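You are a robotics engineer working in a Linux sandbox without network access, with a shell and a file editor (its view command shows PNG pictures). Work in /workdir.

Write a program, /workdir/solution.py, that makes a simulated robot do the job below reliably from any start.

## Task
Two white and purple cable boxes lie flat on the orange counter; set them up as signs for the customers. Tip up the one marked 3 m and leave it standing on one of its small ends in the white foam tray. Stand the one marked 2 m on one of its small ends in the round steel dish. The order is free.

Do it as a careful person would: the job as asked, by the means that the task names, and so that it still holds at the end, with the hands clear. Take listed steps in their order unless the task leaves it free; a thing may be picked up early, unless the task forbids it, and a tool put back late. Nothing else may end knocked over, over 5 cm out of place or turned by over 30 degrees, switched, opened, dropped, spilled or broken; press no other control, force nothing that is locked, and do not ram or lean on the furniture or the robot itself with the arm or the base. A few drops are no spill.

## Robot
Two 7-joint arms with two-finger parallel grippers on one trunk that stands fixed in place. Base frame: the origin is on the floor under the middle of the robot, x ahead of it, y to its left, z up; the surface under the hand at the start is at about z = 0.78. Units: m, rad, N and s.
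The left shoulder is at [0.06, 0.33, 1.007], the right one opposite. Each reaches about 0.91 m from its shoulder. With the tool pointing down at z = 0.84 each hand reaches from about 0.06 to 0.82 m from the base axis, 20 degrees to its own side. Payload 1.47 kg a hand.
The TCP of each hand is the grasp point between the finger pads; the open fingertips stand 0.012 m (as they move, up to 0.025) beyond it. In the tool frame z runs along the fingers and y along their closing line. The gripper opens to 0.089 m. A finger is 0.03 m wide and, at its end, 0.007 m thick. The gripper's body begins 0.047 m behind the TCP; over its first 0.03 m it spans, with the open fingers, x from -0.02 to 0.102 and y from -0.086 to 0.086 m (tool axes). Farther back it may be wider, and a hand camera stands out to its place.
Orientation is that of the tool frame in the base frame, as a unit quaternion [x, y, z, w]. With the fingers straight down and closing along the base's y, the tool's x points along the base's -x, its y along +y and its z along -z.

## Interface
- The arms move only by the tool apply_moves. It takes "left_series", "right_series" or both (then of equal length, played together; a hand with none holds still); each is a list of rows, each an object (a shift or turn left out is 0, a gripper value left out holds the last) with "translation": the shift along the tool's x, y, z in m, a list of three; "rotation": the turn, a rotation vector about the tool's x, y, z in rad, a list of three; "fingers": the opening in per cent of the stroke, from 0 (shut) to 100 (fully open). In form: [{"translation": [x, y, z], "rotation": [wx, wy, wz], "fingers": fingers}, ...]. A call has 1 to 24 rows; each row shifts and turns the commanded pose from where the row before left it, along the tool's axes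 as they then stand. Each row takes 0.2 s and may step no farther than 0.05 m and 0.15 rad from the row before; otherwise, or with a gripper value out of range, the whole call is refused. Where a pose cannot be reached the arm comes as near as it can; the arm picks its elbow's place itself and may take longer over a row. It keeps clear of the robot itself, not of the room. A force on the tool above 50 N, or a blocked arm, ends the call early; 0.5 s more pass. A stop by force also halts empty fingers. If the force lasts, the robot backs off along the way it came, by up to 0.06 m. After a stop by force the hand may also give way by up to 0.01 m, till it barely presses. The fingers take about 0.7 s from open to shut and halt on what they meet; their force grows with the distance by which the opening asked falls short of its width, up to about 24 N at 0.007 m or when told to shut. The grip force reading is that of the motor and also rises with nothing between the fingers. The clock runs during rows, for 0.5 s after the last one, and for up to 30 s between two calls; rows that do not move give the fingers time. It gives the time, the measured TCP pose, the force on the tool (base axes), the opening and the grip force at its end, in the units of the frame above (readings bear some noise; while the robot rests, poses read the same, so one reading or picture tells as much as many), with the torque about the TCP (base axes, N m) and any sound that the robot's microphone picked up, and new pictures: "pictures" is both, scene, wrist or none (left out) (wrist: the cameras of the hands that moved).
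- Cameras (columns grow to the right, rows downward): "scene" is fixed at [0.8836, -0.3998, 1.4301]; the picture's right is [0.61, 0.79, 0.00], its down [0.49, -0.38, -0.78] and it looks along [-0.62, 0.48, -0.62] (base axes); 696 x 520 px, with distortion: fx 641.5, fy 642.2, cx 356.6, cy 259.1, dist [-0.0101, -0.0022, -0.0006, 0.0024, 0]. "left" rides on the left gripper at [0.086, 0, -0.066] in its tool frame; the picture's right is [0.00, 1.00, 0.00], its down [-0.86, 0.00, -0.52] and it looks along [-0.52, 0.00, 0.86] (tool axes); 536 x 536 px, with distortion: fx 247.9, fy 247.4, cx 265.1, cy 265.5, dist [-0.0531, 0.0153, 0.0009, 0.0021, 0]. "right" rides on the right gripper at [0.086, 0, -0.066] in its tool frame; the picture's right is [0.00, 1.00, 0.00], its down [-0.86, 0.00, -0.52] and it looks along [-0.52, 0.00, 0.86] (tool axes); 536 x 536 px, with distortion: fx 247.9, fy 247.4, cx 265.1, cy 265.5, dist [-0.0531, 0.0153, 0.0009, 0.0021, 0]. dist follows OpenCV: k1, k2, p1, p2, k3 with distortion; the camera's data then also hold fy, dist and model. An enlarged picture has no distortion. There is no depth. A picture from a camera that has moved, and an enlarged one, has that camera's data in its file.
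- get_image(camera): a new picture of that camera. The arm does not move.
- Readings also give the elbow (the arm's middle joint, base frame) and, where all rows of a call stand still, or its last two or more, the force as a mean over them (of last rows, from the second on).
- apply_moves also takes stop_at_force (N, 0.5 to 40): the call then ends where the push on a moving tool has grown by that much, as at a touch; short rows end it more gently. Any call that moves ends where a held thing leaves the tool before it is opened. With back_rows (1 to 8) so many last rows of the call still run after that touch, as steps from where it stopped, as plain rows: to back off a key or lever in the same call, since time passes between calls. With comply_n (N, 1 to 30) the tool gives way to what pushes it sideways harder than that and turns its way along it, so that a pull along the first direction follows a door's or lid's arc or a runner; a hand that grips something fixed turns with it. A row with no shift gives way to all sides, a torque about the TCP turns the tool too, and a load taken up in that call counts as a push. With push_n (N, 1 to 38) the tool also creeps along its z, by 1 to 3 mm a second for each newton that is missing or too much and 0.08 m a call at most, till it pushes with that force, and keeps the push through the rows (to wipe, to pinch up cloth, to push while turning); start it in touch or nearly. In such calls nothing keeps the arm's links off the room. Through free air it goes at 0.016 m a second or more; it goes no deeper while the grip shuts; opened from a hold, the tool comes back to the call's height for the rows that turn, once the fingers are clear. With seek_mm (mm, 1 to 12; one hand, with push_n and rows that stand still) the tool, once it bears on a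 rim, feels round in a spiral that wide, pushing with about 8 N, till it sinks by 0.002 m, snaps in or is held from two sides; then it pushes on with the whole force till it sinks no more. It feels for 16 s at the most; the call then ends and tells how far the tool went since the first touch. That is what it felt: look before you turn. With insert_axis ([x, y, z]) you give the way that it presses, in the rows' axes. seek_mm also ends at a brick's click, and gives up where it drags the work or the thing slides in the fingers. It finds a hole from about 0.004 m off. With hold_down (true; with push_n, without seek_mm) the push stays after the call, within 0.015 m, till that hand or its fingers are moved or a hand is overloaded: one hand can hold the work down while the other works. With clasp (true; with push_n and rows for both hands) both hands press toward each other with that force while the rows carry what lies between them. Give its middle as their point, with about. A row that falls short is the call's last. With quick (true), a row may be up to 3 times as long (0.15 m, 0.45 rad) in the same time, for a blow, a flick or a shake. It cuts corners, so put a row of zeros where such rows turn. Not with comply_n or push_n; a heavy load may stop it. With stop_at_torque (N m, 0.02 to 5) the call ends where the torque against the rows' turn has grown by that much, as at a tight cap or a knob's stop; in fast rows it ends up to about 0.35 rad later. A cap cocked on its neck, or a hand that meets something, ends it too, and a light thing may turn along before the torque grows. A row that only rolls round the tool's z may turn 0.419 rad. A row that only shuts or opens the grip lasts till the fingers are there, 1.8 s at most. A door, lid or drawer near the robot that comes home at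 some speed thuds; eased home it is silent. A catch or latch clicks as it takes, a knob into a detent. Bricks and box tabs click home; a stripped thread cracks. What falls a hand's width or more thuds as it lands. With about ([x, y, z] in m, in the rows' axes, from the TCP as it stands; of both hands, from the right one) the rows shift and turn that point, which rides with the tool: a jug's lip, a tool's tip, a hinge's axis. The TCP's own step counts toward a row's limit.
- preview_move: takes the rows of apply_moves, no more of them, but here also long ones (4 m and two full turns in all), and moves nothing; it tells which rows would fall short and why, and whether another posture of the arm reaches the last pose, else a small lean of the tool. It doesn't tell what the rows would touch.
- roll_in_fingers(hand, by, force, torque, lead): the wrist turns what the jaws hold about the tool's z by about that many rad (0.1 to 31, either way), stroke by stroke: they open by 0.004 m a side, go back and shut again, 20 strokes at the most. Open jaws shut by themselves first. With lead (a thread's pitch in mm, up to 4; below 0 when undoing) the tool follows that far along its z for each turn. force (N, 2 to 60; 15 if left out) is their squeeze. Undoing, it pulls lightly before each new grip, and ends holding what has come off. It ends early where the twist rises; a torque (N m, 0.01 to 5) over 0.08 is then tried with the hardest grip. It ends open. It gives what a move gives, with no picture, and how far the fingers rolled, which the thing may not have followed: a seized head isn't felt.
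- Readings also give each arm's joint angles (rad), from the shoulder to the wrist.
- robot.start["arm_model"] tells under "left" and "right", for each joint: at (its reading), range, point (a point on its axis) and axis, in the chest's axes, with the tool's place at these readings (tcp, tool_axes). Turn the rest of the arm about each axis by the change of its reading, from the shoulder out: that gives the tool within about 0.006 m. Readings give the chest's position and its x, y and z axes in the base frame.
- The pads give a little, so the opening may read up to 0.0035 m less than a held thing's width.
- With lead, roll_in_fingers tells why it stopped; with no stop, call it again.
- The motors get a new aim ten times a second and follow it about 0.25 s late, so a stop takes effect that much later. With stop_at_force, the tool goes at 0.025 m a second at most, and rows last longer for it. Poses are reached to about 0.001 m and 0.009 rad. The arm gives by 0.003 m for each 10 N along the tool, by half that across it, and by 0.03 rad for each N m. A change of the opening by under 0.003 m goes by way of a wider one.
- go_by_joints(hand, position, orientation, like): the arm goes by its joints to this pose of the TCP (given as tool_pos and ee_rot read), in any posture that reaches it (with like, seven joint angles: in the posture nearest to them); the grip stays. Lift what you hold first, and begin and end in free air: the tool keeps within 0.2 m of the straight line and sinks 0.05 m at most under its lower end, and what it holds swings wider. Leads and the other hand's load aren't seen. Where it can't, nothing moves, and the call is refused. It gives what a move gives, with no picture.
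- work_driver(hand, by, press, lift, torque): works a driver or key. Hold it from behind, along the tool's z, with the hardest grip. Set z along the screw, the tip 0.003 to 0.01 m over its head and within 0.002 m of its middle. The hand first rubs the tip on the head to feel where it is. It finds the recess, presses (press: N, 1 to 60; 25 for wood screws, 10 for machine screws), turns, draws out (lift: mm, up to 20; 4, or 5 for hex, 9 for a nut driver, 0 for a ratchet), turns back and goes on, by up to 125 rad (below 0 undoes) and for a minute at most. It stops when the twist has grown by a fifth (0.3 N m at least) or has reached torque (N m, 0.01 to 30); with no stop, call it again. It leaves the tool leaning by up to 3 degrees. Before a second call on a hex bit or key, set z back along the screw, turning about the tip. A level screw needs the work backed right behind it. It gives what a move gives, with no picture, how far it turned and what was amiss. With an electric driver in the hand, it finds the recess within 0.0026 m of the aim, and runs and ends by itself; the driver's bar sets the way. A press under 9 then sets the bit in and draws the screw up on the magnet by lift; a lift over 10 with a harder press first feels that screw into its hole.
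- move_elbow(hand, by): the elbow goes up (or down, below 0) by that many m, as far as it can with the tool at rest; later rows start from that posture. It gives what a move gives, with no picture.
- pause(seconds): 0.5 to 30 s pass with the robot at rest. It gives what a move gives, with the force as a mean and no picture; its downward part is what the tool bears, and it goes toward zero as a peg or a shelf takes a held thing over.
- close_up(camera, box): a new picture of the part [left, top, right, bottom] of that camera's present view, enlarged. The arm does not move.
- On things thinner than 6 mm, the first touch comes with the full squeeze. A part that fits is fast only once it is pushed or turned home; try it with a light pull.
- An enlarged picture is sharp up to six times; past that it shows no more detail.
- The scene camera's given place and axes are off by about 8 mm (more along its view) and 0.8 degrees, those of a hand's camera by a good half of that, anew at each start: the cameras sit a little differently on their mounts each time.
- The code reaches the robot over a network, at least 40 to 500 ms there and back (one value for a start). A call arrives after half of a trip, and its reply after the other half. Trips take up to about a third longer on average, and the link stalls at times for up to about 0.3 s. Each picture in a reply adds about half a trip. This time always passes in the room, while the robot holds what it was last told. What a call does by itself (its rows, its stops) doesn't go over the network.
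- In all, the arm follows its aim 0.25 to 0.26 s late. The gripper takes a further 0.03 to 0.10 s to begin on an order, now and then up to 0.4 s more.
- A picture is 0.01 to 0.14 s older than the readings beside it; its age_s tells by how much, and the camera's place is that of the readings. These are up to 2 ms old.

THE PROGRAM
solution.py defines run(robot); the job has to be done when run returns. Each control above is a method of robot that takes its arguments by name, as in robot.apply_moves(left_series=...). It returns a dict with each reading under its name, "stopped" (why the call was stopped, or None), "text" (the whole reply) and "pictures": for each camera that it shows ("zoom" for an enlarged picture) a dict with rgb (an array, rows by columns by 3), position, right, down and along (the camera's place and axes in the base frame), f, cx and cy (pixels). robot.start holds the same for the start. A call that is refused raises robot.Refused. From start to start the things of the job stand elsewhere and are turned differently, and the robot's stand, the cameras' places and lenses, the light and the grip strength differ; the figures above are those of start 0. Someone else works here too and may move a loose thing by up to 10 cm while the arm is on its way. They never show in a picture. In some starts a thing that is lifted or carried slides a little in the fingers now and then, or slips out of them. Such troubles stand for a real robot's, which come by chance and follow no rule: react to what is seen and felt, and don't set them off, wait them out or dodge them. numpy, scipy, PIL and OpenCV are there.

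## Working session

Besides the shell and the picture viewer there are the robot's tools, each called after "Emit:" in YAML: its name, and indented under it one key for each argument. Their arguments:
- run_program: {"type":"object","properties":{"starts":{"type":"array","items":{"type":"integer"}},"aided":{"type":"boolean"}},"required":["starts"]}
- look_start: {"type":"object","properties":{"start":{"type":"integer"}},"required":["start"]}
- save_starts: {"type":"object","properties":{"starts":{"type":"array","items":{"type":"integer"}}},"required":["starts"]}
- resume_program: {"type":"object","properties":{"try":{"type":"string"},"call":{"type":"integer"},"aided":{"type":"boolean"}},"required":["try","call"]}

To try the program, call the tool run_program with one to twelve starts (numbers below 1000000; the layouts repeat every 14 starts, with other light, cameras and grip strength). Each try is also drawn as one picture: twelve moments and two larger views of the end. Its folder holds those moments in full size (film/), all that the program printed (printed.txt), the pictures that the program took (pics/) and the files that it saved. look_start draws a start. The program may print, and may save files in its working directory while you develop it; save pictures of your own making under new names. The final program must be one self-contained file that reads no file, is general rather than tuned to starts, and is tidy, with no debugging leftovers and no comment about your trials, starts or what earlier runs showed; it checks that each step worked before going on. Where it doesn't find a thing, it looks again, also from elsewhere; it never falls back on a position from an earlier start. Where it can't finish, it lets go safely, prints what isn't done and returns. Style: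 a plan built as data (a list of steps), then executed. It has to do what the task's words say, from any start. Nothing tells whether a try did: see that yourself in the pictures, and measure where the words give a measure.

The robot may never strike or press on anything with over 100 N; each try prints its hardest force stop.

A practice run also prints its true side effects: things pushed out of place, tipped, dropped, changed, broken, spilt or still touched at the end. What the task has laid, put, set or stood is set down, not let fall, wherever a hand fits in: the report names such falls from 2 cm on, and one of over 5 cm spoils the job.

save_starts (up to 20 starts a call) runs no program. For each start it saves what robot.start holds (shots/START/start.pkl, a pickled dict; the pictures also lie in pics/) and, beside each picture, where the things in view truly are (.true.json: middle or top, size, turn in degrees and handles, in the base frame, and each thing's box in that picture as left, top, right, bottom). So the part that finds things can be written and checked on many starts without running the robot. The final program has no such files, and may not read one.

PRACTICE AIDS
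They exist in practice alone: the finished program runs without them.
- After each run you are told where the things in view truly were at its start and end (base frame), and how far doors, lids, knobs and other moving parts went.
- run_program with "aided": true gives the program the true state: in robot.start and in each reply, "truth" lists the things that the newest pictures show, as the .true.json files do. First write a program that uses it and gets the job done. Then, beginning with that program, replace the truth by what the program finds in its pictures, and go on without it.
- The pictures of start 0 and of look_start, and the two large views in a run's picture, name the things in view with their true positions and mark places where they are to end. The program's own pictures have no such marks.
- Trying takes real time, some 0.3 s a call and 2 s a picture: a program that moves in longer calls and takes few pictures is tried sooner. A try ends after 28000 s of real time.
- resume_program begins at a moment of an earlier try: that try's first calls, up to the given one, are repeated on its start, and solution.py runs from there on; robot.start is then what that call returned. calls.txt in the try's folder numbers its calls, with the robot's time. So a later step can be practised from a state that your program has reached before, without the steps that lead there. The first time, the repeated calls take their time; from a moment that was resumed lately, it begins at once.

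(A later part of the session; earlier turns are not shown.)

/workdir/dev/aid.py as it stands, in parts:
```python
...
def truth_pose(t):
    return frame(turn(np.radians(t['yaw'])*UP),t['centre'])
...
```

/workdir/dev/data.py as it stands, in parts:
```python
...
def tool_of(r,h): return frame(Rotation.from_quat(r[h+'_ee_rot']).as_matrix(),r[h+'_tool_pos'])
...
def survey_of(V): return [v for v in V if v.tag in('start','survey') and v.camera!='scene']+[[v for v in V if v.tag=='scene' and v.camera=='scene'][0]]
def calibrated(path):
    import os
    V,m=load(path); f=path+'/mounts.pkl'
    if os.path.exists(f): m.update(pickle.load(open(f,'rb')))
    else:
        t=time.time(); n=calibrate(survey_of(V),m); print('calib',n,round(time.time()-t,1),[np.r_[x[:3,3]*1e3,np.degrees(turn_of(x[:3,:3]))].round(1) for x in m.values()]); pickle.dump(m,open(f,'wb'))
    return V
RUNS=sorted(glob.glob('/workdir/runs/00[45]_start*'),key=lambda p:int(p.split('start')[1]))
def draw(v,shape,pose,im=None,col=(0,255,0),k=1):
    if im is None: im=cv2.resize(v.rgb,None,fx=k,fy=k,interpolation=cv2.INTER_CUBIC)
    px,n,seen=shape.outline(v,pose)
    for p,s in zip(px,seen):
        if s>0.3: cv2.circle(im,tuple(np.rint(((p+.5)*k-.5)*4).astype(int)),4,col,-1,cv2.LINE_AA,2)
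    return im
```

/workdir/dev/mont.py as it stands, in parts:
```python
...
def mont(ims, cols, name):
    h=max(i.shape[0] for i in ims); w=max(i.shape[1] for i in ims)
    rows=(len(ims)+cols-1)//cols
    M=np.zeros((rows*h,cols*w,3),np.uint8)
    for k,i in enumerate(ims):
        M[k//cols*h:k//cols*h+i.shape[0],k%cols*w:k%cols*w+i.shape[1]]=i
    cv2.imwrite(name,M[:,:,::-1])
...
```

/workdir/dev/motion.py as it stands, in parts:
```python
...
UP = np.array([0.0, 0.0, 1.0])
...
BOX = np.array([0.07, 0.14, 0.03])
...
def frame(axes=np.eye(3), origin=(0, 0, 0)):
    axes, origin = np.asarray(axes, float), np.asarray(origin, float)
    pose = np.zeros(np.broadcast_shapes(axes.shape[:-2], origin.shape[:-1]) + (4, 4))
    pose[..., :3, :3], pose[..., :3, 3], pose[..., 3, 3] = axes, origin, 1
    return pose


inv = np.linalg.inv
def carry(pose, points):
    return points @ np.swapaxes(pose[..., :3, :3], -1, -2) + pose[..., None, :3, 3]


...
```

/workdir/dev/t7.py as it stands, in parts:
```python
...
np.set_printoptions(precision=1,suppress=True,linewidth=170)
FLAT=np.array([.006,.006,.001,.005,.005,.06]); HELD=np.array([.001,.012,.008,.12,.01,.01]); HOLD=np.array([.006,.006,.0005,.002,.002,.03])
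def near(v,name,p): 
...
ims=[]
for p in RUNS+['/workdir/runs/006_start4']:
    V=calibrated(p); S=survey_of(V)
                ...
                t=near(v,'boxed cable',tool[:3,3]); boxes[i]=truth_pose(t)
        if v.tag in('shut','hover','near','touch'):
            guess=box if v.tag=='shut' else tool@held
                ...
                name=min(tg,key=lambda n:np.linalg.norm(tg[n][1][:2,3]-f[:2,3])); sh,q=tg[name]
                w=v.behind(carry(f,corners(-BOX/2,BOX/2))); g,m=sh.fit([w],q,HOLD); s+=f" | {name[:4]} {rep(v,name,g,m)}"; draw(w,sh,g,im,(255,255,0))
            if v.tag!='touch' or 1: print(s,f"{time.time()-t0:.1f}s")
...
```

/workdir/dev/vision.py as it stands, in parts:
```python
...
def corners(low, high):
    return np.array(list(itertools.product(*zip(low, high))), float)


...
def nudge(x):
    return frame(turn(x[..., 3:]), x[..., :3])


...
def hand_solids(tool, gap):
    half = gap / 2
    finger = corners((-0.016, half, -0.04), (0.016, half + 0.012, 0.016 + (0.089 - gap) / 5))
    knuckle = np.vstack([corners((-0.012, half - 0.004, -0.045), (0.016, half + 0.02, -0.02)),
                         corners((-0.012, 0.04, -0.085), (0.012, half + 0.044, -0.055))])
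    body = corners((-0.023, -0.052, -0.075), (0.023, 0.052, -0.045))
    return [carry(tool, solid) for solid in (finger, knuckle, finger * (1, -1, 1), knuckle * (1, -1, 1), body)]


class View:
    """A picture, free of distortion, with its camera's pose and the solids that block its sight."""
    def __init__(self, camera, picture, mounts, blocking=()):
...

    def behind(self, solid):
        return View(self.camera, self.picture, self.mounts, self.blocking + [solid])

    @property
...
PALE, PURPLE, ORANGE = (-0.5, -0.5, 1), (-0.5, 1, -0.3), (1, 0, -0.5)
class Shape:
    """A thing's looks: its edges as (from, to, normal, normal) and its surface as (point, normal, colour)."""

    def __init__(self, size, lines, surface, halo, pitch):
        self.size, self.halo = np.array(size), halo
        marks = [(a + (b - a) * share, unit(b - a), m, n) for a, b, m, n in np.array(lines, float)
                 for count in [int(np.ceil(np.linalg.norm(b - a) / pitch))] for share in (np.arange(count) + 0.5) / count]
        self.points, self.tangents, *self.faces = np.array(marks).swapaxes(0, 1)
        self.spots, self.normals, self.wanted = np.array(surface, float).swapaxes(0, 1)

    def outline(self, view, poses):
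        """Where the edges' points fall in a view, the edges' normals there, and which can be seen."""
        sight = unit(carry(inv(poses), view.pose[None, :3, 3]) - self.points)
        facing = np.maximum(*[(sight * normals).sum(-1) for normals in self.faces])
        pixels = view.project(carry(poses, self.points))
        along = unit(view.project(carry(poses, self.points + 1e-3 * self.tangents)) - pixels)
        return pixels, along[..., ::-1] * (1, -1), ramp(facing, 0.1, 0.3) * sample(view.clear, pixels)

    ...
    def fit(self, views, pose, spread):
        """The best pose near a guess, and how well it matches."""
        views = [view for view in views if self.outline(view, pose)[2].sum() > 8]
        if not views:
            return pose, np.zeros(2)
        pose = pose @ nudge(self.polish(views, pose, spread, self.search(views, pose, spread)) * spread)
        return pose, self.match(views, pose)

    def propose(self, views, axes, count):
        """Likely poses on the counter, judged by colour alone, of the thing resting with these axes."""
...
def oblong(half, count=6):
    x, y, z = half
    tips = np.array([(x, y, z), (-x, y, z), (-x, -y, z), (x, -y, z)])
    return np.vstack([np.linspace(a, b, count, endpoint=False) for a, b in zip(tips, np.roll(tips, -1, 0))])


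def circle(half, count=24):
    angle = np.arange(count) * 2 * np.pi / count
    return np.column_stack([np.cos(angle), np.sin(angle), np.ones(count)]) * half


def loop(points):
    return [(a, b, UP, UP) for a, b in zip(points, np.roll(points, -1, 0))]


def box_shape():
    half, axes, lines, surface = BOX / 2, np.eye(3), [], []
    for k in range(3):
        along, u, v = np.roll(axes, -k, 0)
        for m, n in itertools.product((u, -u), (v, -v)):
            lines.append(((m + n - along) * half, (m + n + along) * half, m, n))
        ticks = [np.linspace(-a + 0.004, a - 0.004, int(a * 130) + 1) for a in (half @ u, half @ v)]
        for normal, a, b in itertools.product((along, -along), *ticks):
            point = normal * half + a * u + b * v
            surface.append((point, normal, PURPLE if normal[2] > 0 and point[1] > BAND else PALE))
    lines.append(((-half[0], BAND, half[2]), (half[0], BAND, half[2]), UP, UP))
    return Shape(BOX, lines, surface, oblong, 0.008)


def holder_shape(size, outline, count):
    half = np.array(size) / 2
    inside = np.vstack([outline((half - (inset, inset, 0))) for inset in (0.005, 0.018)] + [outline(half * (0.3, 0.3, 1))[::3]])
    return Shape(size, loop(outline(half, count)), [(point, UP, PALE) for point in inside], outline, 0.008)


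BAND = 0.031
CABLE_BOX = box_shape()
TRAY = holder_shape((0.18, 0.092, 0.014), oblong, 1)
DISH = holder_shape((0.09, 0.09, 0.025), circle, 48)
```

View /workdir/dev/g.png

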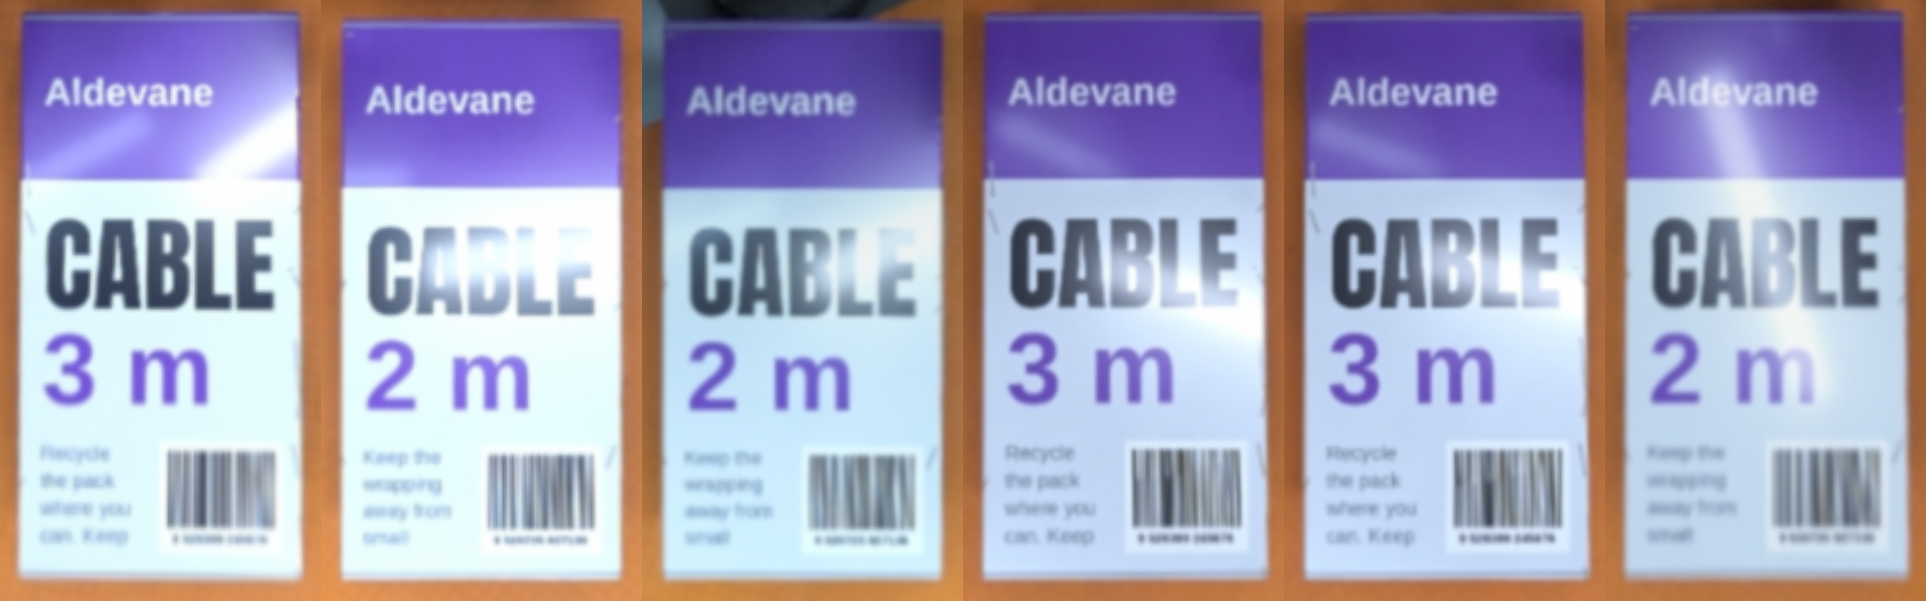

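```bash
cd /workdir/dev; python - <<'E'
s=open('vision.py').read()
i=s.index('def loop(points)')
s=s[:i]+'''def loop(points):
    return [(a, b, UP, UP) for a, b in zip(points, np.roll(points, -1, 0))]


def cuboid(half):
    return [((m + n - along) * half, (m + n + along) * half, m, n)
            for along, u, v in (np.roll(np.eye(3), k, 0) for k in range(3))
            for m, n in itertools.product((u, -u), (v, -v))]


def box_shape():
    half, band, surface = BOX / 2, 0.028, []
    for along, u, v in (np.roll(np.eye(3), k, 0) for k in range(3)):
        ticks = [np.linspace(-a + 0.004, a - 0.004, int(a * 130) + 1) for a in (half @ u, half @ v)]
        for normal, a, b in itertools.product((along, -along), *ticks):
            point = normal * half + a * u + b * v
            surface.append((point, normal, PURPLE if normal[2] > 0 and point[1] > band else PALE))
    return Shape(BOX, cuboid(half) + [((-half[0], band, half[2]), (half[0], band, half[2]), UP, UP)], surface, oblong)


def holder_shape(half, lines, outline):
    inside = np.vstack([outline(half - (inset, inset, 0))[::skip] for inset, skip in ((0.005, 1), (0.018, 1), (0.032, 3))])
    return Shape(2 * half, lines, [(point, UP, PALE) for point in inside], outline)


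TRAY_HALF, DISH_HALF = np.array([0.09, 0.046, 0.007]), np.array([0.045, 0.045, 0.0125])
CABLE_BOX = box_shape()
TRAY = holder_shape(TRAY_HALF, cuboid(TRAY_HALF) + loop(oblong(TRAY_HALF - (0.006, 0.006, 0), 1)), oblong)
DISH = holder_shape(DISH_HALF, loop(circle(DISH_HALF, 48)), circle)
'''
s=s.replace("def __init__(self, size, lines, surface, halo, pitch):","def __init__(self, size, lines, surface, halo):").replace("np.linalg.norm(b - a) / pitch","np.linalg.norm(b - a) / 0.008")
s=s.replace("body = corners((-0.023, -0.052, -0.075), (0.023, 0.052, -0.045))","body = corners((-0.023, -0.052, -0.075), (0.025, 0.052, -0.042))")
open('vision.py','w').write(s)
s=open('t7.py').read()
s=s.replace("+['/workdir/runs/006_start4']","").replace("g,m=sh.fit([w],q,HOLD)","g,m=sh.fit([w],q,HOLD+[0,0,.003,0,0,0])").replace("('shut','hover','near','touch')","('shut','hover','touch')").replace("FLAT=np.array([.006,.006,.001,","FLAT=np.array([.006,.006,.003,")
open('t7.py','w').write(s)
E
python t7.py | cut -c1-150
```

```text
_start0 pre [0.82, 0.82] [ 0.2 -1.2  2.6] tilt 0.1/0 shift 3
   shut [0.81, 0.88] [ 0.3 -0.5  1.7] tilt 0.2/0 mv 2 0.1s
   hover [0.63, 0.81] [ 0.4  2.5 -0.1] tilt 89.6/91 mv 3 | foam [0.6, 0.92] [-6.2  2.8 -1.5] 0.3s
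   touch [0.61, 0.81] [ 0.5  3.1 -0.3] tilt 89.9/90 mv 0 | foam [0.58, 0.88] [ 1.8  2.4 -1.6] 0.3s
   leave [0.69, 0.89] [ 1.   2.3 -0.8] tilt 89.8/90
_start0 pre [0.85, 0.89] [ 1.8 -0.4  1.2] tilt 0.1/0 shift 2
   shut [0.82, 0.85] [1.4 0.  0.6] tilt 0.1/0 mv 1 0.1s
   hover [0.65, 0.82] [ 2.   0.6 -1. ] tilt 89.9/90 mv 1 | stee [0.69, 0.84] [3.5 2.8 0.5] 0.2s
   touch [0.63, 0.72] [ 2.3  0.2 -0.1] tilt 88.4/90 mv 0 | stee [0.74, 0.42] [ 4.   2.6 -0.1] 0.2s
   leave [0.66, 0.84] [ 0.3 -1.1 -0.3] tilt 89.6/91
_start1 pre [0.26, 0.01] [-19.8 -57.6   2.2] tilt 0.1/0 shift 12
_start1 pre [0.85, 0.82] [-0.3  2.1  2.1] tilt 0.0/0 shift 10
   shut [0.81, 0.84] [0.1 2.3 2. ] tilt 0.2/0 mv 1 0.1s
   hover [0.59, 0.76] [-0.3  1.9  1.5] tilt 89.5/90 mv 2 | foam [0.56, 0.91] [-1.5 -1.4 -4. ] 0.3s
   touch [0.61, 0.75] [-0.3  1.9  1.5] tilt 89.5/90 mv 0 | foam [0.55, 0.88] [-0.3  1.5  0.2] 0.3s
   leave [0.68, 0.88] [0.7 1.7 0.3] tilt 89.5/90
_start1 pre [0.84, 0.87] [0.3 0.6 2.1] tilt 0.1/0 shift 2
   shut [0.84, 0.83] [0.2 0.9 1.9] tilt 0.5/0 mv 1 0.1s
   hover [0.64, 0.72] [0.3 0.  0.7] tilt 89.5/90 mv 2 | stee [0.7, 0.85] [ 1.3 -2.8  1.6] 0.2s
   touch [0.68, 0.7] [0.2 0.2 0.8] tilt 89.7/90 mv 0 | stee [0.77, 0.55] [ 1.3 -2.9  1.4] 0.2s
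   leave [0.62, 0.85] [ 1.  -1.1 -0.7] tilt 86.7/90
_start2 pre [0.85, 0.9] [-1.3  1.1  0.4] tilt 0.2/0 shift 2
   shut [0.83, 0.83] [-1.4  1.3 -0.4] tilt 0.3/0 mv 1 0.1s
   hover [0.05, 0.14] [-9.2 34.2 19.4] tilt 10.9/0 mv 18 | foam [0.0, 0.0] [-0.8  1.8 -1.9] 0.1s
_start2 pre [0.85, 0.89] [-1.   1.4  0.1] tilt 0.2/0 shift 16
   shut [0.83, 0.85] [-0.7  1.3 -0.3] tilt 0.3/0 mv 1 0.1s
   hover [0.41, 0.36] [-14.7 -11.8  28. ] tilt 6.9/0 mv 18 | foam [0.0, 0.0] [-0.8  1.8 -1.9] 0.1s
_start2 pre [-0.01, 0.15] [-20.2 -29.7   0.4] tilt 0.2/0 shift 18
   shut [0.08, 0.53] [  5.8 -21.1  -5.7] tilt 4.3/0 mv 29 0.1s
   hover [0.05, 0.59] [ 4.1 19.7 -7. ] tilt 81.4/95 mv 6 | foam [0.58, 0.91] [-5.6  0.9 -0.5] 0.3s
   touch [0.1, 0.61] [ 1.8 21.7 -2.1] tilt 84.0/96 mv 6 | foam [0.49, 0.87] [-6.5  3.6 -2. ] 0.3s
   leave [0.08, 0.56] [-5.  18.2 -0.2] tilt 86.4/90
_start2 pre [0.84, 0.88] [ 0.3 -0.2 -0.4] tilt 0.0/0 shift 1
   shut [0.83, 0.84] [ 0.6 -0.2 -1.1] tilt 0.6/0 mv 1 0.1s
   hover [0.62, 0.76] [ 1.2  1.5 -0.2] tilt 87.2/93 mv 9 | stee [0.76, 0.83] [-2.1 -1.4  1.3] 0.2s
   touch [0.64, 0.74] [ 0.5  1.1 -0.2] tilt 87.0/93 mv 0 | stee [0.77, 0.81] [-2.4 -1.4  1.2] 0.2s
   leave [0.07, 0.06] [60.6 66.9 56.5] tilt 85.0/167
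_start3 pre [0.84, 0.85] [ 0.9  0.6 -0.9] tilt 0.2/0 shift 1
   shut [0.82, 0.84] [ 0.7 -0.2 -0.5] tilt 0.2/0 mv 0 0.1s
   hover [0.61, 0.71] [ 0.9 -0.6 -1.1] tilt 85.1/95 mv 16 | foam [0.6, 0.91] [-10.7   1.2  -2.5] 0.3s
   touch [0.66, 0.72] [ 1.2 -0.6 -0.9] tilt 89.4/89 mv 4 | foam [0.56, 0.9] [ 2.3  0.1 -2.5] 0.3s
   leave [0.66, 0.85] [ 1.4  0.1 -1.5] tilt 89.9/90
_start3 pre [0.53, 0.24] [-42.3   6.2   0.5] tilt 0.0/0 shift 28
_start3 pre [0.4, 0.54] [-24.    3.    0.8] tilt 0.0/0 shift 22
   shut [0.81, 0.82] [1.4 0.1 1. ] tilt 0.2/0 mv 26 0.1s
   hover [0.66, 0.78] [ 0.7  0.6 -0.2] tilt 89.2/91 mv 1 | stee [0.74, 0.8] [3.9 0.9 1.2] 0.3s
   touch [0.6, 0.71] [0.4 0.9 0.3] tilt 89.9/90 mv 0 | stee [0.75, 0.6] [4.  0.1 0.9] 0.2s
   leave [0.57, 0.79] [ 0.5  0.6 -1.5] tilt 88.1/90
_start4 pre [0.85, 0.85] [ 1.1 -0.5  1. ] tilt 0.2/0 shift 1
   shut [0.83, 0.85] [ 1.2 -1.4  0.5] tilt 0.4/0 mv 1 0.1s
   hover [0.58, 0.71] [-0.   0.4  0.7] tilt 89.6/90 mv 1 | foam [0.58, 0.91] [-6.8  0.4 -0.9] 0.3s
   touch [0.62, 0.73] [-0.4  0.7  0.4] tilt 89.6/90 mv 1 | foam [0.56, 0.88] [-0.3 -0.4 -0.9] 0.3s
   leave [0.69, 0.85] [ 0.3  0.2 -0.4] tilt 89.5/90
_start4 pre [0.86, 0.89] [-0.3  1.2  1.2] tilt 0.2/0 shift 1
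   shut [0.83, 0.74] [-0.3  1.   0.9] tilt 0.2/0 mv 1 0.2s
   hover [0.56, 0.73] [-0.6  0.8  1.4] tilt 89.4/90 mv 3 | stee [0.72, 0.83] [ 1.9 -0.9  2.3] 0.3s
   touch [0.48, 0.7] [-1.6  1.7  2.3] tilt 89.3/90 mv 0 | stee [0.66, 0.29] [ 2.3 -1.6  1.6] 0.3s
   leave [0.53, 0.84] [-2.9  2.6  1.7] tilt 89.4/90
_start5 pre [0.84, 0.86] [ 0.2 -1.8 -4. ] tilt 0.1/0 shift 4
   shut [0.82, 0.87] [ 0.  -2.7 -3.3] tilt 0.3/0 mv 1 0.1s
   hover [0.56, 0.8] [-0.5 -7.2  2.1] tilt 88.7/89 mv 4 | foam [0.73, 0.83] [ 0.5 -5.9  0.5] 0.3s
   touch [0.6, 0.79] [ 0.3 -6.   2. ] tilt 88.7/91 mv 1 | foam [0.47, 0.78] [1.4 0.4 1. ] 0.3s
   leave [0.67, 0.88] [-1.1 -7.1  1.4] tilt 89.1/90
_start5 pre [0.85, 0.83] [-0.6 -1.8 -3.6] tilt 0.1/0 shift 3
   shut [0.82, 0.89] [-0.7 -2.1 -3.7] tilt 0.6/0 mv 1 0.1s
   hover [0.68, 0.87] [-4.6 -2.3  0.2] tilt 89.7/90 mv 3 | stee [0.75, 0.84] [-1.2 -2.1  2.2] 0.2s
   touch [0.59, 0.82] [-4.5 -2.1  0.2] tilt 89.8/90 mv 0 | stee [0.75, 0.62] [-1.1 -2.   1.3] 0.2s
   leave [0.64, 0.85] [-5.6 -1.7 -0.4] tilt 89.5/90
_start6 pre [0.16, -0.34] [20.8 72.7  1.4] tilt 0.2/0 shift 15
_start6 pre [0.85, 0.87] [-0.3  0.5  1.9] tilt 0.1/0 shift 2
   shut [0.83, 0.82] [-0.5  0.8  2.2] tilt 0.3/0 mv 0 0.2s
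   hover [0.67, 0.82] [-0.2  2.1  1.2] tilt 87.2/94 mv 20 | foam [0.76, 0.85] [-1.2  1.3 -0.2] 0.3s
   touch [0.65, 0.84] [-0.6  1.7  1.5] tilt 88.9/90 mv 0 | foam [0.59, 0.82] [ 1.  -2.6 -1.4] 0.3s
   leave [0.67, 0.88] [-0.3  1.2  0.6] tilt 89.1/90
_start6 pre [0.84, 0.86] [-0.7  0.3  2.2] tilt 0.1/0 shift 2
   shut [0.82, 0.85] [-0.5  0.   1.6] tilt 0.5/0 mv 1 0.1s
   hover [0.69, 0.83] [1.5 0.7 2.2] tilt 83.9/94 mv 16 | stee [0.73, 0.86] [3.2 2.2 2.6] 0.2s
   touch [0.67, 0.8] [-0.   0.7  1.2] tilt 87.9/88 mv 5 | stee [0.75, 0.62] [4.3 1.4 2.8] 0.2s
   leave [0.67, 0.87] [0.1 0.7 0.8] tilt 87.5/88
_start7 pre [0.86, 0.81] [ 0.7  0.7 -1.2] tilt 0.1/0 shift 0
   shut [0.82, 0.85] [ 1.1  0.7 -1.5] tilt 0.4/0 mv 1 0.1s
   hover [0.6, 0.8] [ 1.4 -0.  -0. ] tilt 89.7/90 mv 1 | foam [0.6, 0.91] [-5.5  1.2 -9.6] 0.3s
   touch [0.61, 0.81] [ 2.5  0.3 -0.4] tilt 89.0/90 mv 1 | foam [0.55, 0.89] [ 4.   2.8 -4.1] 0.3s
   leave [0.69, 0.88] [ 2.9 -0.3 -1.6] tilt 89.5/90
_start7 pre [0.83, 0.86] [ 0.3  0.5 -1.3] tilt 0.1/0 shift 0
   shut [0.8, 0.85] [ 1.1  0.6 -1.7] tilt 0.5/0 mv 1 0.1s
   hover [0.63, 0.78] [1.  0.4 0.1] tilt 89.5/90 mv 1 | stee [0.76, 0.86] [-0.9 -1.3  0.7] 0.3s
   touch [0.63, 0.69] [ 0.8  0.6 -0.8] tilt 88.6/91 mv 0 | stee [0.78, 0.68] [-0.8 -2.2  0.6] 0.3s
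   leave [0.69, 0.8] [ 1.7  2.  -1.7] tilt 89.6/91
_start8 pre [0.84, 0.86] [ 0.3  0.4 -0.4] tilt 0.2/0 shift 1
   shut [0.82, 0.87] [ 0.2  0.4 -0.4] tilt 0.1/0 mv 1 0.1s
   hover [0.64, 0.77] [ 0.6  0.2 -0.6] tilt 85.1/95 mv 19 | foam [0.75, 0.91] [-0.6  0.2 -2.3] 0.3s
   touch [0.63, 0.78] [ 0.7  1.2 -1.1] tilt 89.9/90 mv 0 | foam [0.56, 0.9] [ 1.4 -0.  -2.5] 0.3s
   leave [0.67, 0.87] [ 1.6 -0.2 -1.3] tilt 89.9/90
_start8 pre [0.85, 0.84] [-0.4  1.1 -2.3] tilt 0.2/0 shift 2
   shut [0.81, 0.84] [ 0.3  1.9 -2.3] tilt 0.2/0 mv 1 0.1s
   hover [0.6, 0.8] [-6.6 -0.3  2.8] tilt 86.1/90 mv 5 | stee [0.67, 0.79] [-0.9  1.1  3.5] 0.2s
   touch [0.57, 0.77] [-6.4 -0.6  2.4] tilt 86.1/90 mv 0 | stee [0.7, 0.46] [-0.1  0.8  3.4] 0.3s
   leave [0.66, 0.84] [-5.2  0.3  0.9] tilt 90.0/91
_start9 pre [0.85, 0.84] [-0.1  0.1 -1.2] tilt 0.1/0 shift 1
   shut [0.81, 0.84] [-0.2  0.1 -1. ] tilt 0.2/0 mv 1 0.1s
   hover [0.6, 0.78] [ 1.1  0.3 -0.5] tilt 89.6/90 mv 1 | foam [0.62, 0.91] [-5.6  0.4 -1.8] 0.3s
   touch [0.57, 0.77] [ 1.1 -0.7 -0.4] tilt 89.9/90 mv 1 | foam [0.54, 0.88] [ 1.2 -0.2 -1.9] 0.3s
   leave [0.67, 0.87] [ 1.9  0.  -1.4] tilt 89.7/90
_start9 pre [-0.03, -0.08] [-13.5 -50.    1.2] tilt 0.1/0 shift 17
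_start9 pre [0.85, 0.86] [0.6 1.3 0.2] tilt 0.1/0 shift 6
   shut [0.81, 0.83] [ 0.   0.7 -0.7] tilt 0.6/0 mv 1 0.1s
   hover [0.58, 0.79] [-0.5  1.   1.6] tilt 88.1/90 mv 1 | stee [0.74, 0.79] [2.4 1.1 2.6] 0.3s
   touch [0.61, 0.67] [-1.3  0.8  0.7] tilt 89.9/90 mv 1 | stee [0.72, 0.54] [2.  0.6 2.1] 0.3s
   leave [0.6, 0.82] [-0.6  0.9 -0.8] tilt 88.1/90
```

```bash
cd /workdir/dev; cat > t8.py <<'E'
from data import *; from aid import *; from mont import mont
FLAT=np.array([.006,.006,.003,.005,.005,.06]); HELD=np.array([.001,.012,.008,.12,.01,.01]); HOLD=np.array([.006,.006,.003,.002,.002,.03])
ims=[]
for k in (8,3,5):
  V=calibrated(RUNS[k]); S=survey_of(V)
  boxes=[CABLE_BOX.fit(S,q,FLAT)[0] for q,_ in CABLE_BOX.propose(S,np.eye(3),2)]
  dish=DISH.fit(S,DISH.propose(S,np.eye(3),1)[0][0],HOLD)[0]
  for v in V:
    if v.camera=='scene': continue
    tool=tool_of(v.r,v.camera)
    if v.tag=='pre':
        i=np.argmin([np.linalg.norm(b[:3,3]-tool[:3,3]) for b in boxes]); box,m=CABLE_BOX.fit([v],boxes[i],FLAT)
    if v.tag in('shut','hover'):
        guess=box if v.tag=='shut' else tool@held
        f,m=CABLE_BOX.fit([v],guess,HELD); held=inv(tool)@f
        if v.tag=='hover' and np.linalg.norm(f[:2,3]-dish[:2,3])<0.05:
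            w=v.behind(carry(f,corners(-BOX/2,BOX/2)))
            ims.append(draw(w,DISH,DISH.fit([w],dish,HOLD)[0],draw(v,CABLE_BOX,f,k=3),(255,0,0),k=3)[0:1450,420:1190])
mont(ims[:3],3,'g.png')
E
python t8.py
```

```text
(no output)
```

View /workdir/dev/g.png

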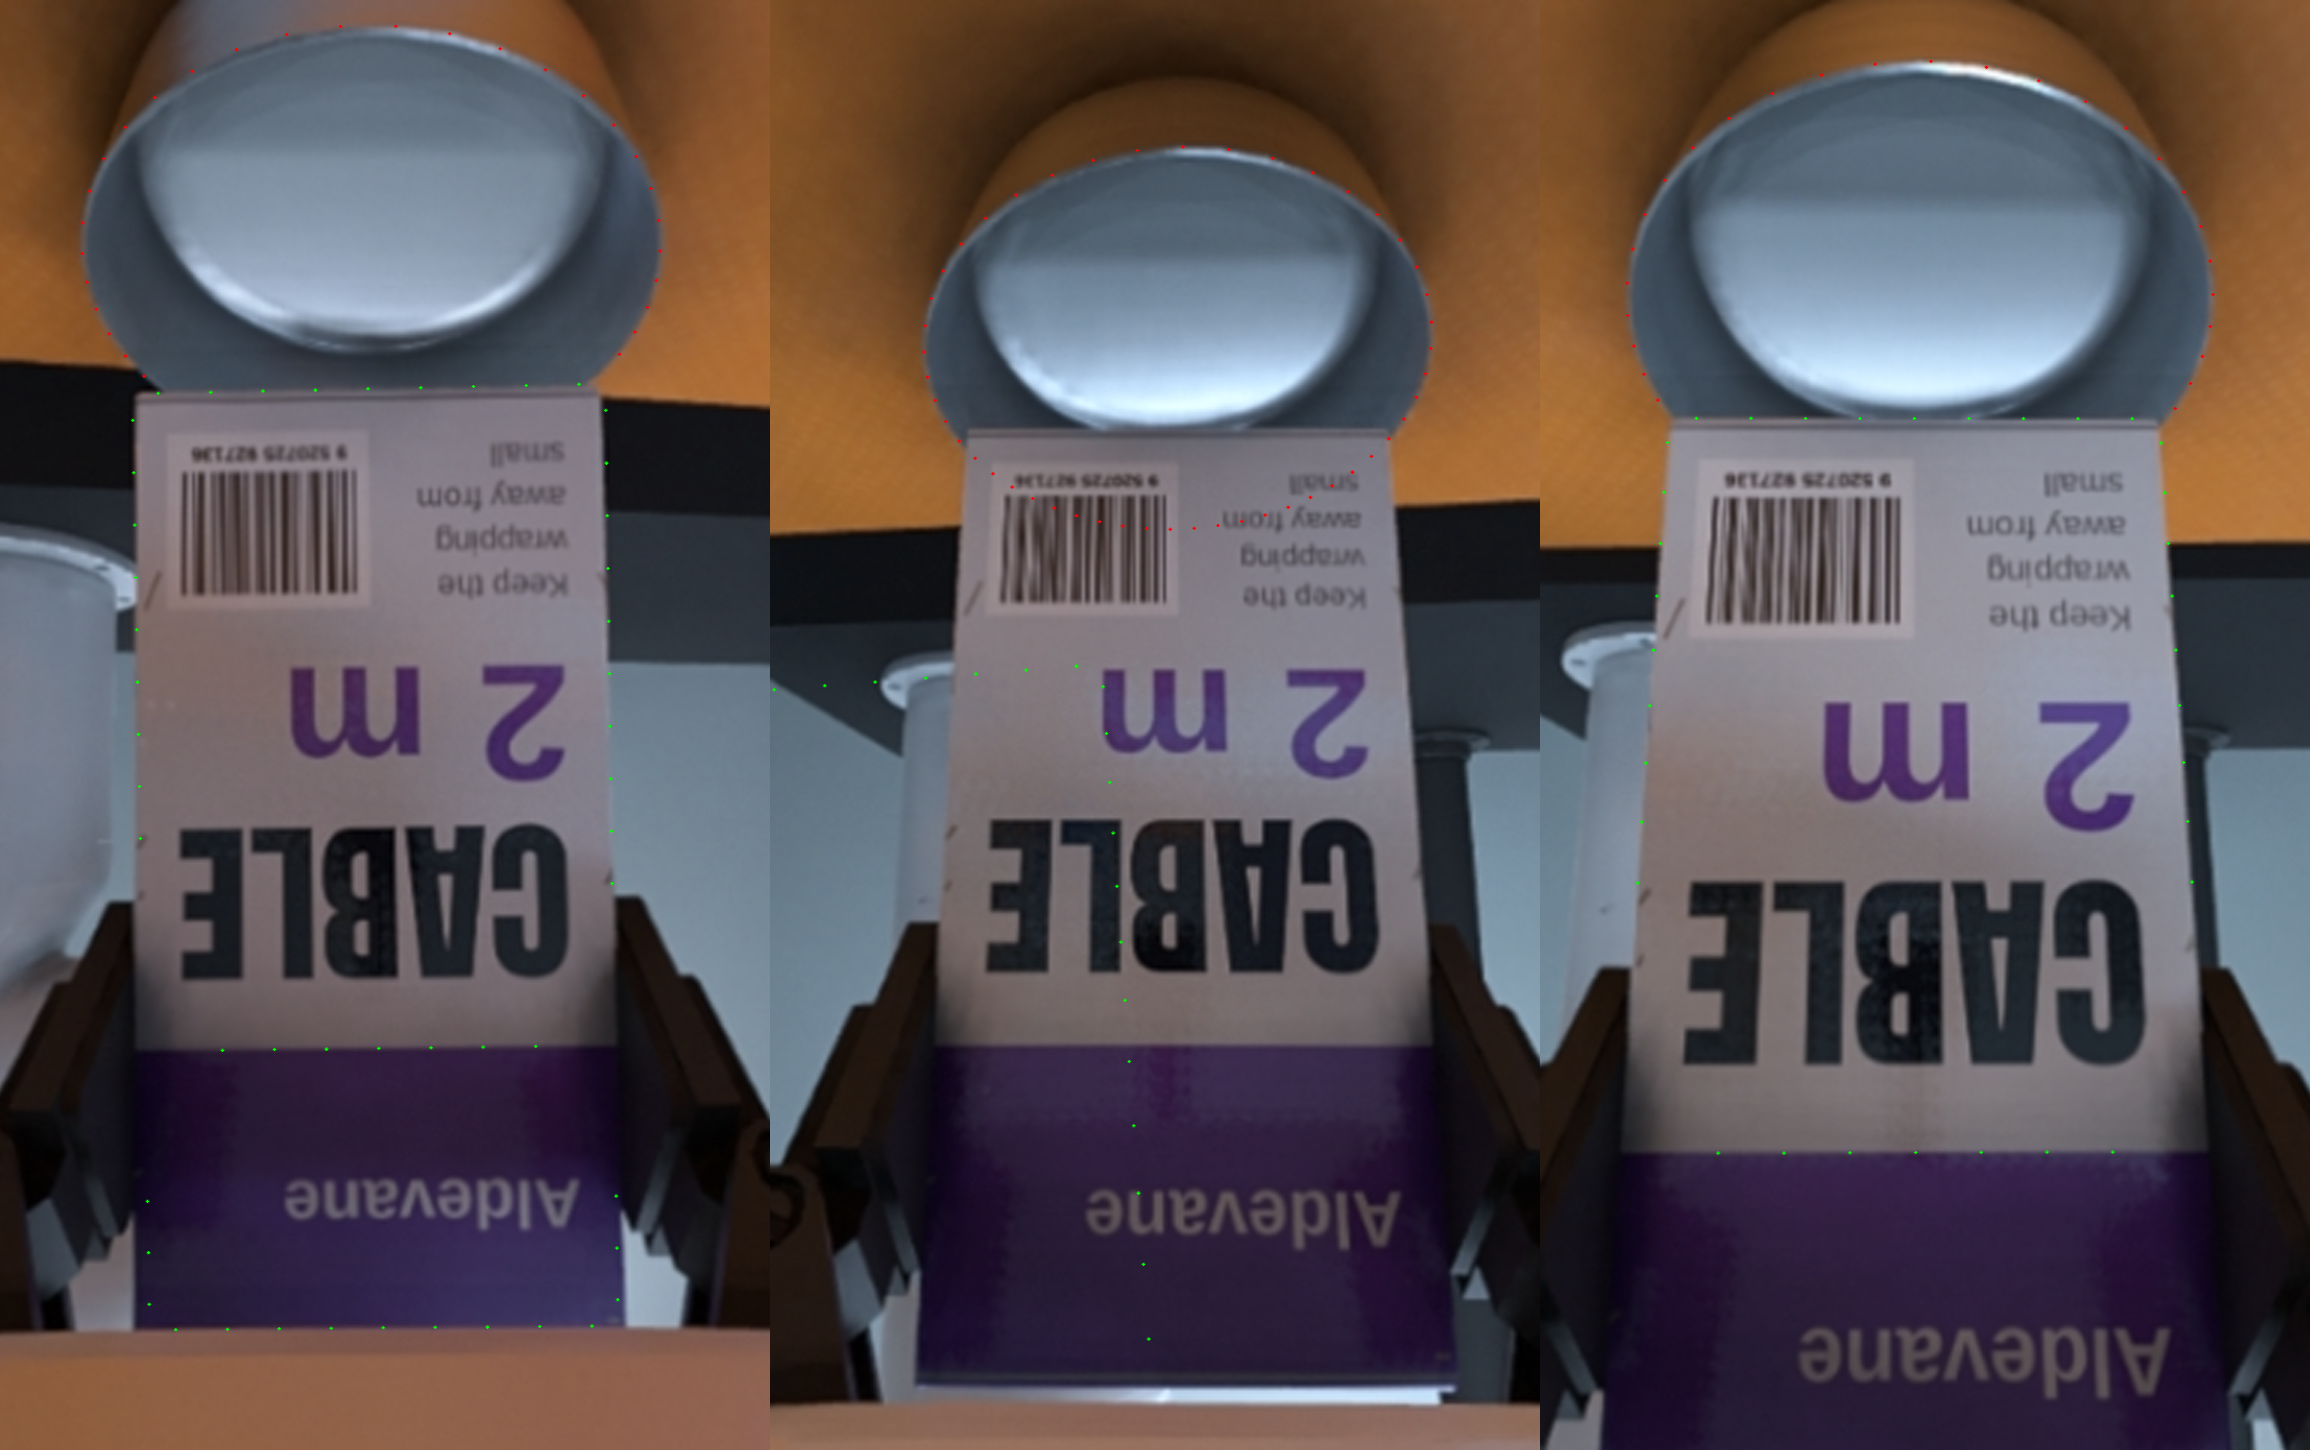

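```bash
cd /workdir/dev; python - <<'E'
s=open('vision.py').read()
s=s.replace('''    def behind(self, solid):
        return View(self.camera, self.picture, self.mounts, self.blocking + [solid])''','''    def behind(self, *solids):
        return View(self.camera, self.picture, self.mounts, self.blocking + list(solids))''')
open('vision.py','w').write(s)
s=open('data.py').read()
s=s.replace("    return V\n","    W=[v.behind() for v in V]\n    for v,w in zip(V,W): w.tag,w.truth,w.t,w.r=v.tag,v.truth,v.t,v.r\n    return W\n")
open('data.py','w').write(s)
E
cat > t7.py <<'E'
from data import *; from aid import *; from mont import mont
np.set_printoptions(precision=1,suppress=True,linewidth=170)
FLAT=np.array([.006,.006,.003,.005,.005,.06]); HELD=np.array([.001,.012,.008,.12,.01,.01]); HOLD=np.array([.006,.006,.003,.002,.002,.03])
def near(v,name,p): 
    L=[t for t in v.truth if t['name']==name]
    return min(L,key=lambda t:np.linalg.norm(p-t['centre'])) if L else None
for p in RUNS:
    V=calibrated(p); S=survey_of(V)
    dish=DISH.fit(S,DISH.propose(S,np.eye(3),1)[0][0],HOLD)[0]; s=p[-7:]
    for v in V:
        if v.camera=='scene': continue
        tool=tool_of(v.r,v.camera)
        if v.tag=='shut':
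            b=truth_pose(near(v,'boxed cable',tool[:3,3]))
            if b[:3,1]@tool[:3,2]>0: b=b@nudge(np.array([0,0,0,0,0,np.pi]))
            f,m=CABLE_BOX.fit([v],b,FLAT); held=inv(tool)@f
        if v.tag in('hover','touch'):
            f,m=CABLE_BOX.fit([v],tool@held,HELD); held=inv(tool)@f; t=near(v,'boxed cable',f[:3,3])
            F=np.column_stack([np.cross(UP,f[:3,2]),f[:3,2]*[1,1,0],UP])
            tilt=np.degrees(np.arccos(f[2,2]))
            s+=f"\n   {v.tag} {m.round(2).tolist()} {(f[:3,3]-t['centre'])@F*1e3} tilt {tilt:.1f}/{t['tilt']} roll {np.degrees(f[2,0]):.1f}"
            if np.linalg.norm(f[:2,3]-dish[:2,3])<0.05:
                w=v.behind(carry(f,corners(-BOX/2,BOX/2))); t=near(v,'steel screw dish',f[:3,3])
                for z in(.003,.0003):
                    g,m=DISH.fit([w],frame(origin=np.r_[dish[:2,3],.7925]),np.array([.006,.006,z,.002,.002,.001])); s+=f" | {m.round(2).tolist()} {(g[:3,3]-t['centre']-[0,0,.0005])@F*1e3}"
    print(s)
E
python t7.py
```

```text
_start0
   hover [0.61, 0.8] [-2.4  0.7 -0. ] tilt 91.3/91 roll -0.1
   touch [0.59, 0.8] [-3.1 -0.2 -0.3] tilt 89.9/90 roll 0.3
   hover [0.67, 0.82] [-0.7  2.2 -1. ] tilt 90.6/90 roll 0.0 | [0.69, 0.82] [0.2 4.6 0.1] | [0.69, 0.82] [0.2 4.6 0. ]
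   touch [0.64, 0.72] [-1.2  2.1 -0.1] tilt 91.7/90 roll -0.0 | [0.74, 0.45] [-0.3  4.7 -0.7] | [0.74, 0.44] [-0.3  5.3 -0.3]
_start1
   hover [0.58, 0.76] [-1.9  0.5  1.5] tilt 90.5/90 roll -0.4
   touch [0.6, 0.75] [-1.9  0.6  1.6] tilt 90.7/90 roll 0.1
   hover [0.62, 0.73] [ 0.4 -0.5  0.8] tilt 88.7/90 roll 0.0 | [0.7, 0.84] [0.3 3.2 1.2] | [0.66, 0.85] [0.3 2.8 0.1]
   touch [0.67, 0.7] [ 0.3 -0.4  0.9] tilt 89.3/90 roll 0.3 | [0.76, 0.56] [0.3 3.2 0.9] | [0.74, 0.55] [0.1 2.5 0.2]
_start2
   hover [0.06, 0.15] [ 5.7 -1.7 17.7] tilt 9.6/0 roll 0.7
   hover [0.39, 0.35] [ 1.2  1.8 28.1] tilt 6.6/0 roll 0.5
   hover [0.54, 0.74] [-0.4 -0.5  0.9] tilt 94.9/95 roll -0.2
   touch [0.56, 0.74] [-0.3 -0.3  1.8] tilt 97.6/96 roll 0.0
   hover [0.62, 0.77] [-0.1 -1.4 -0.1] tilt 93.3/93 roll -0.2 | [0.76, 0.82] [-0.4  2.5  0.7] | [0.75, 0.82] [-0.5  2.1  0.1]
   touch [0.61, 0.75] [-0.3 -0.5 -0.1] tilt 93.5/93 roll -0.0 | [0.77, 0.82] [-0.6  2.8  0.8] | [0.77, 0.81] [-0.6  2.3  0.2]
_start3
   hover [0.63, 0.72] [ 0.5 -1.  -1.1] tilt 94.9/95 roll 0.1
   touch [0.67, 0.73] [ 0.5 -1.3 -0.9] tilt 89.3/89 roll 0.0
   hover [0.67, 0.79] [ 0.6  0.6 -0.2] tilt 90.8/91 roll 0.3 | [0.74, 0.8] [1.2 4.1 1. ] | [0.74, 0.8] [1.  3.4 0.1]
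   touch [0.61, 0.72] [1.  0.4 0.3] tilt 90.2/90 roll 0.3 | [0.75, 0.57] [0.5 4.1 0.4] | [0.75, 0.57] [0.4 3.8 0.2]
_start4
   hover [0.57, 0.74] [-0.4  0.3  0.7] tilt 89.8/90 roll 0.4
   touch [0.61, 0.75] [-0.6  0.4  0.4] tilt 89.6/90 roll 0.2
   hover [0.59, 0.78] [ 0.4 -0.9  1.4] tilt 89.6/90 roll 0.4 | [0.71, 0.84] [1.1 1.2 1.6] | [0.57, 0.84] [ 1.4 -0.2  0.2]
   touch [0.48, 0.74] [ 0.2 -2.3  2.2] tilt 89.4/90 roll 0.4 | [0.66, 0.26] [0.4 2.8 1.1] | [0.58, 0.25] [0.8 0.9 0.2]
_start5
   hover [0.63, 0.81] [-1.  -6.9  2. ] tilt 89.0/89 roll -0.1
   touch [0.63, 0.75] [-1.5 -7.3  3. ] tilt 90.5/91 roll -0.1
   hover [0.73, 0.74] [-2.5 -4.6  0.2] tilt 89.6/90 roll 0.1 | [0.75, 0.84] [-2.2 -1.2  1.8] | [0.73, 0.84] [-2.1 -2.2  0.2]
   touch [0.67, 0.69] [-2.3 -4.6  0.2] tilt 89.7/90 roll 0.1 | [0.75, 0.63] [-2.  -1.1  0.8] | [0.74, 0.63] [-2.  -1.5  0.3]
_start6
   hover [0.67, 0.83] [-2.1  0.8  1.1] tilt 92.8/94 roll 0.4
   touch [0.65, 0.85] [-1.6  0.9  1.4] tilt 89.1/90 roll 0.3
   hover [0.71, 0.83] [0.2 0.4 1.6] tilt 93.3/94 roll 0.3 | [0.73, 0.86] [1.2 4.1 2.4] | [0.63, 0.86] [0.5 2.5 0.1]
   touch [0.68, 0.8] [0.7 0.2 1.2] tilt 87.9/88 roll 0.3 | [0.75, 0.61] [0.3 4.5 2.3] | [0.63, 0.57] [-0.7  2.2  0. ]
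_start7
   hover [0.6, 0.8] [-0.2 -2.  -0. ] tilt 89.1/90 roll 0.4
   touch [0.61, 0.81] [-0.5 -2.4 -0.4] tilt 89.1/90 roll 0.4
   hover [0.63, 0.79] [ 0.5 -0.9  0.1] tilt 90.6/90 roll 0.1 | [0.77, 0.86] [ 0.1  1.4 -0. ] | [0.76, 0.86] [ 0.1  1.4 -0. ]
   touch [0.64, 0.68] [-0.1 -2.6 -0.9] tilt 89.7/91 roll 0.2 | [0.78, 0.68] [ 0.7  2.  -0.2] | [0.78, 0.69] [ 0.6  2.1 -0.1]
_start8
   hover [0.65, 0.77] [-0.3 -0.6 -0.6] tilt 94.9/95 roll 0.2
   touch [0.64, 0.77] [-1.3 -0.4 -1.1] tilt 90.2/90 roll 0.0
   hover [0.6, 0.79] [ 0.7 -4.9  2.6] tilt 88.8/90 roll 0.7 | [0.68, 0.79] [ 1.2 -0.6  3.1] | [0.5, 0.82] [-0.  -3.4  0. ]
   touch [0.6, 0.75] [ 0.1 -4.4  2.2] tilt 89.3/90 roll 0.6 | [0.7, 0.48] [ 0.9 -0.2  2.7] | [0.58, 0.39] [-0.2 -3.5  0.2]
_start9
   hover [0.61, 0.76] [-0.3 -1.  -0.5] tilt 89.7/90 roll 0.4
   touch [0.57, 0.75] [ 0.7 -0.8 -0.4] tilt 90.2/90 roll 0.4
   hover [0.58, 0.8] [ 0.9 -0.4  1.6] tilt 92.1/90 roll 0.9 | [0.73, 0.79] [1.3 2.3 2. ] | [0.7, 0.79] [1.  1.1 0.1]
   touch [0.61, 0.67] [ 0.6 -1.2  0.7] tilt 90.0/90 roll 1.0 | [0.71, 0.54] [0.8 2.  1.5] | [0.69, 0.52] [0.2 0.3 0. ]
start10
```

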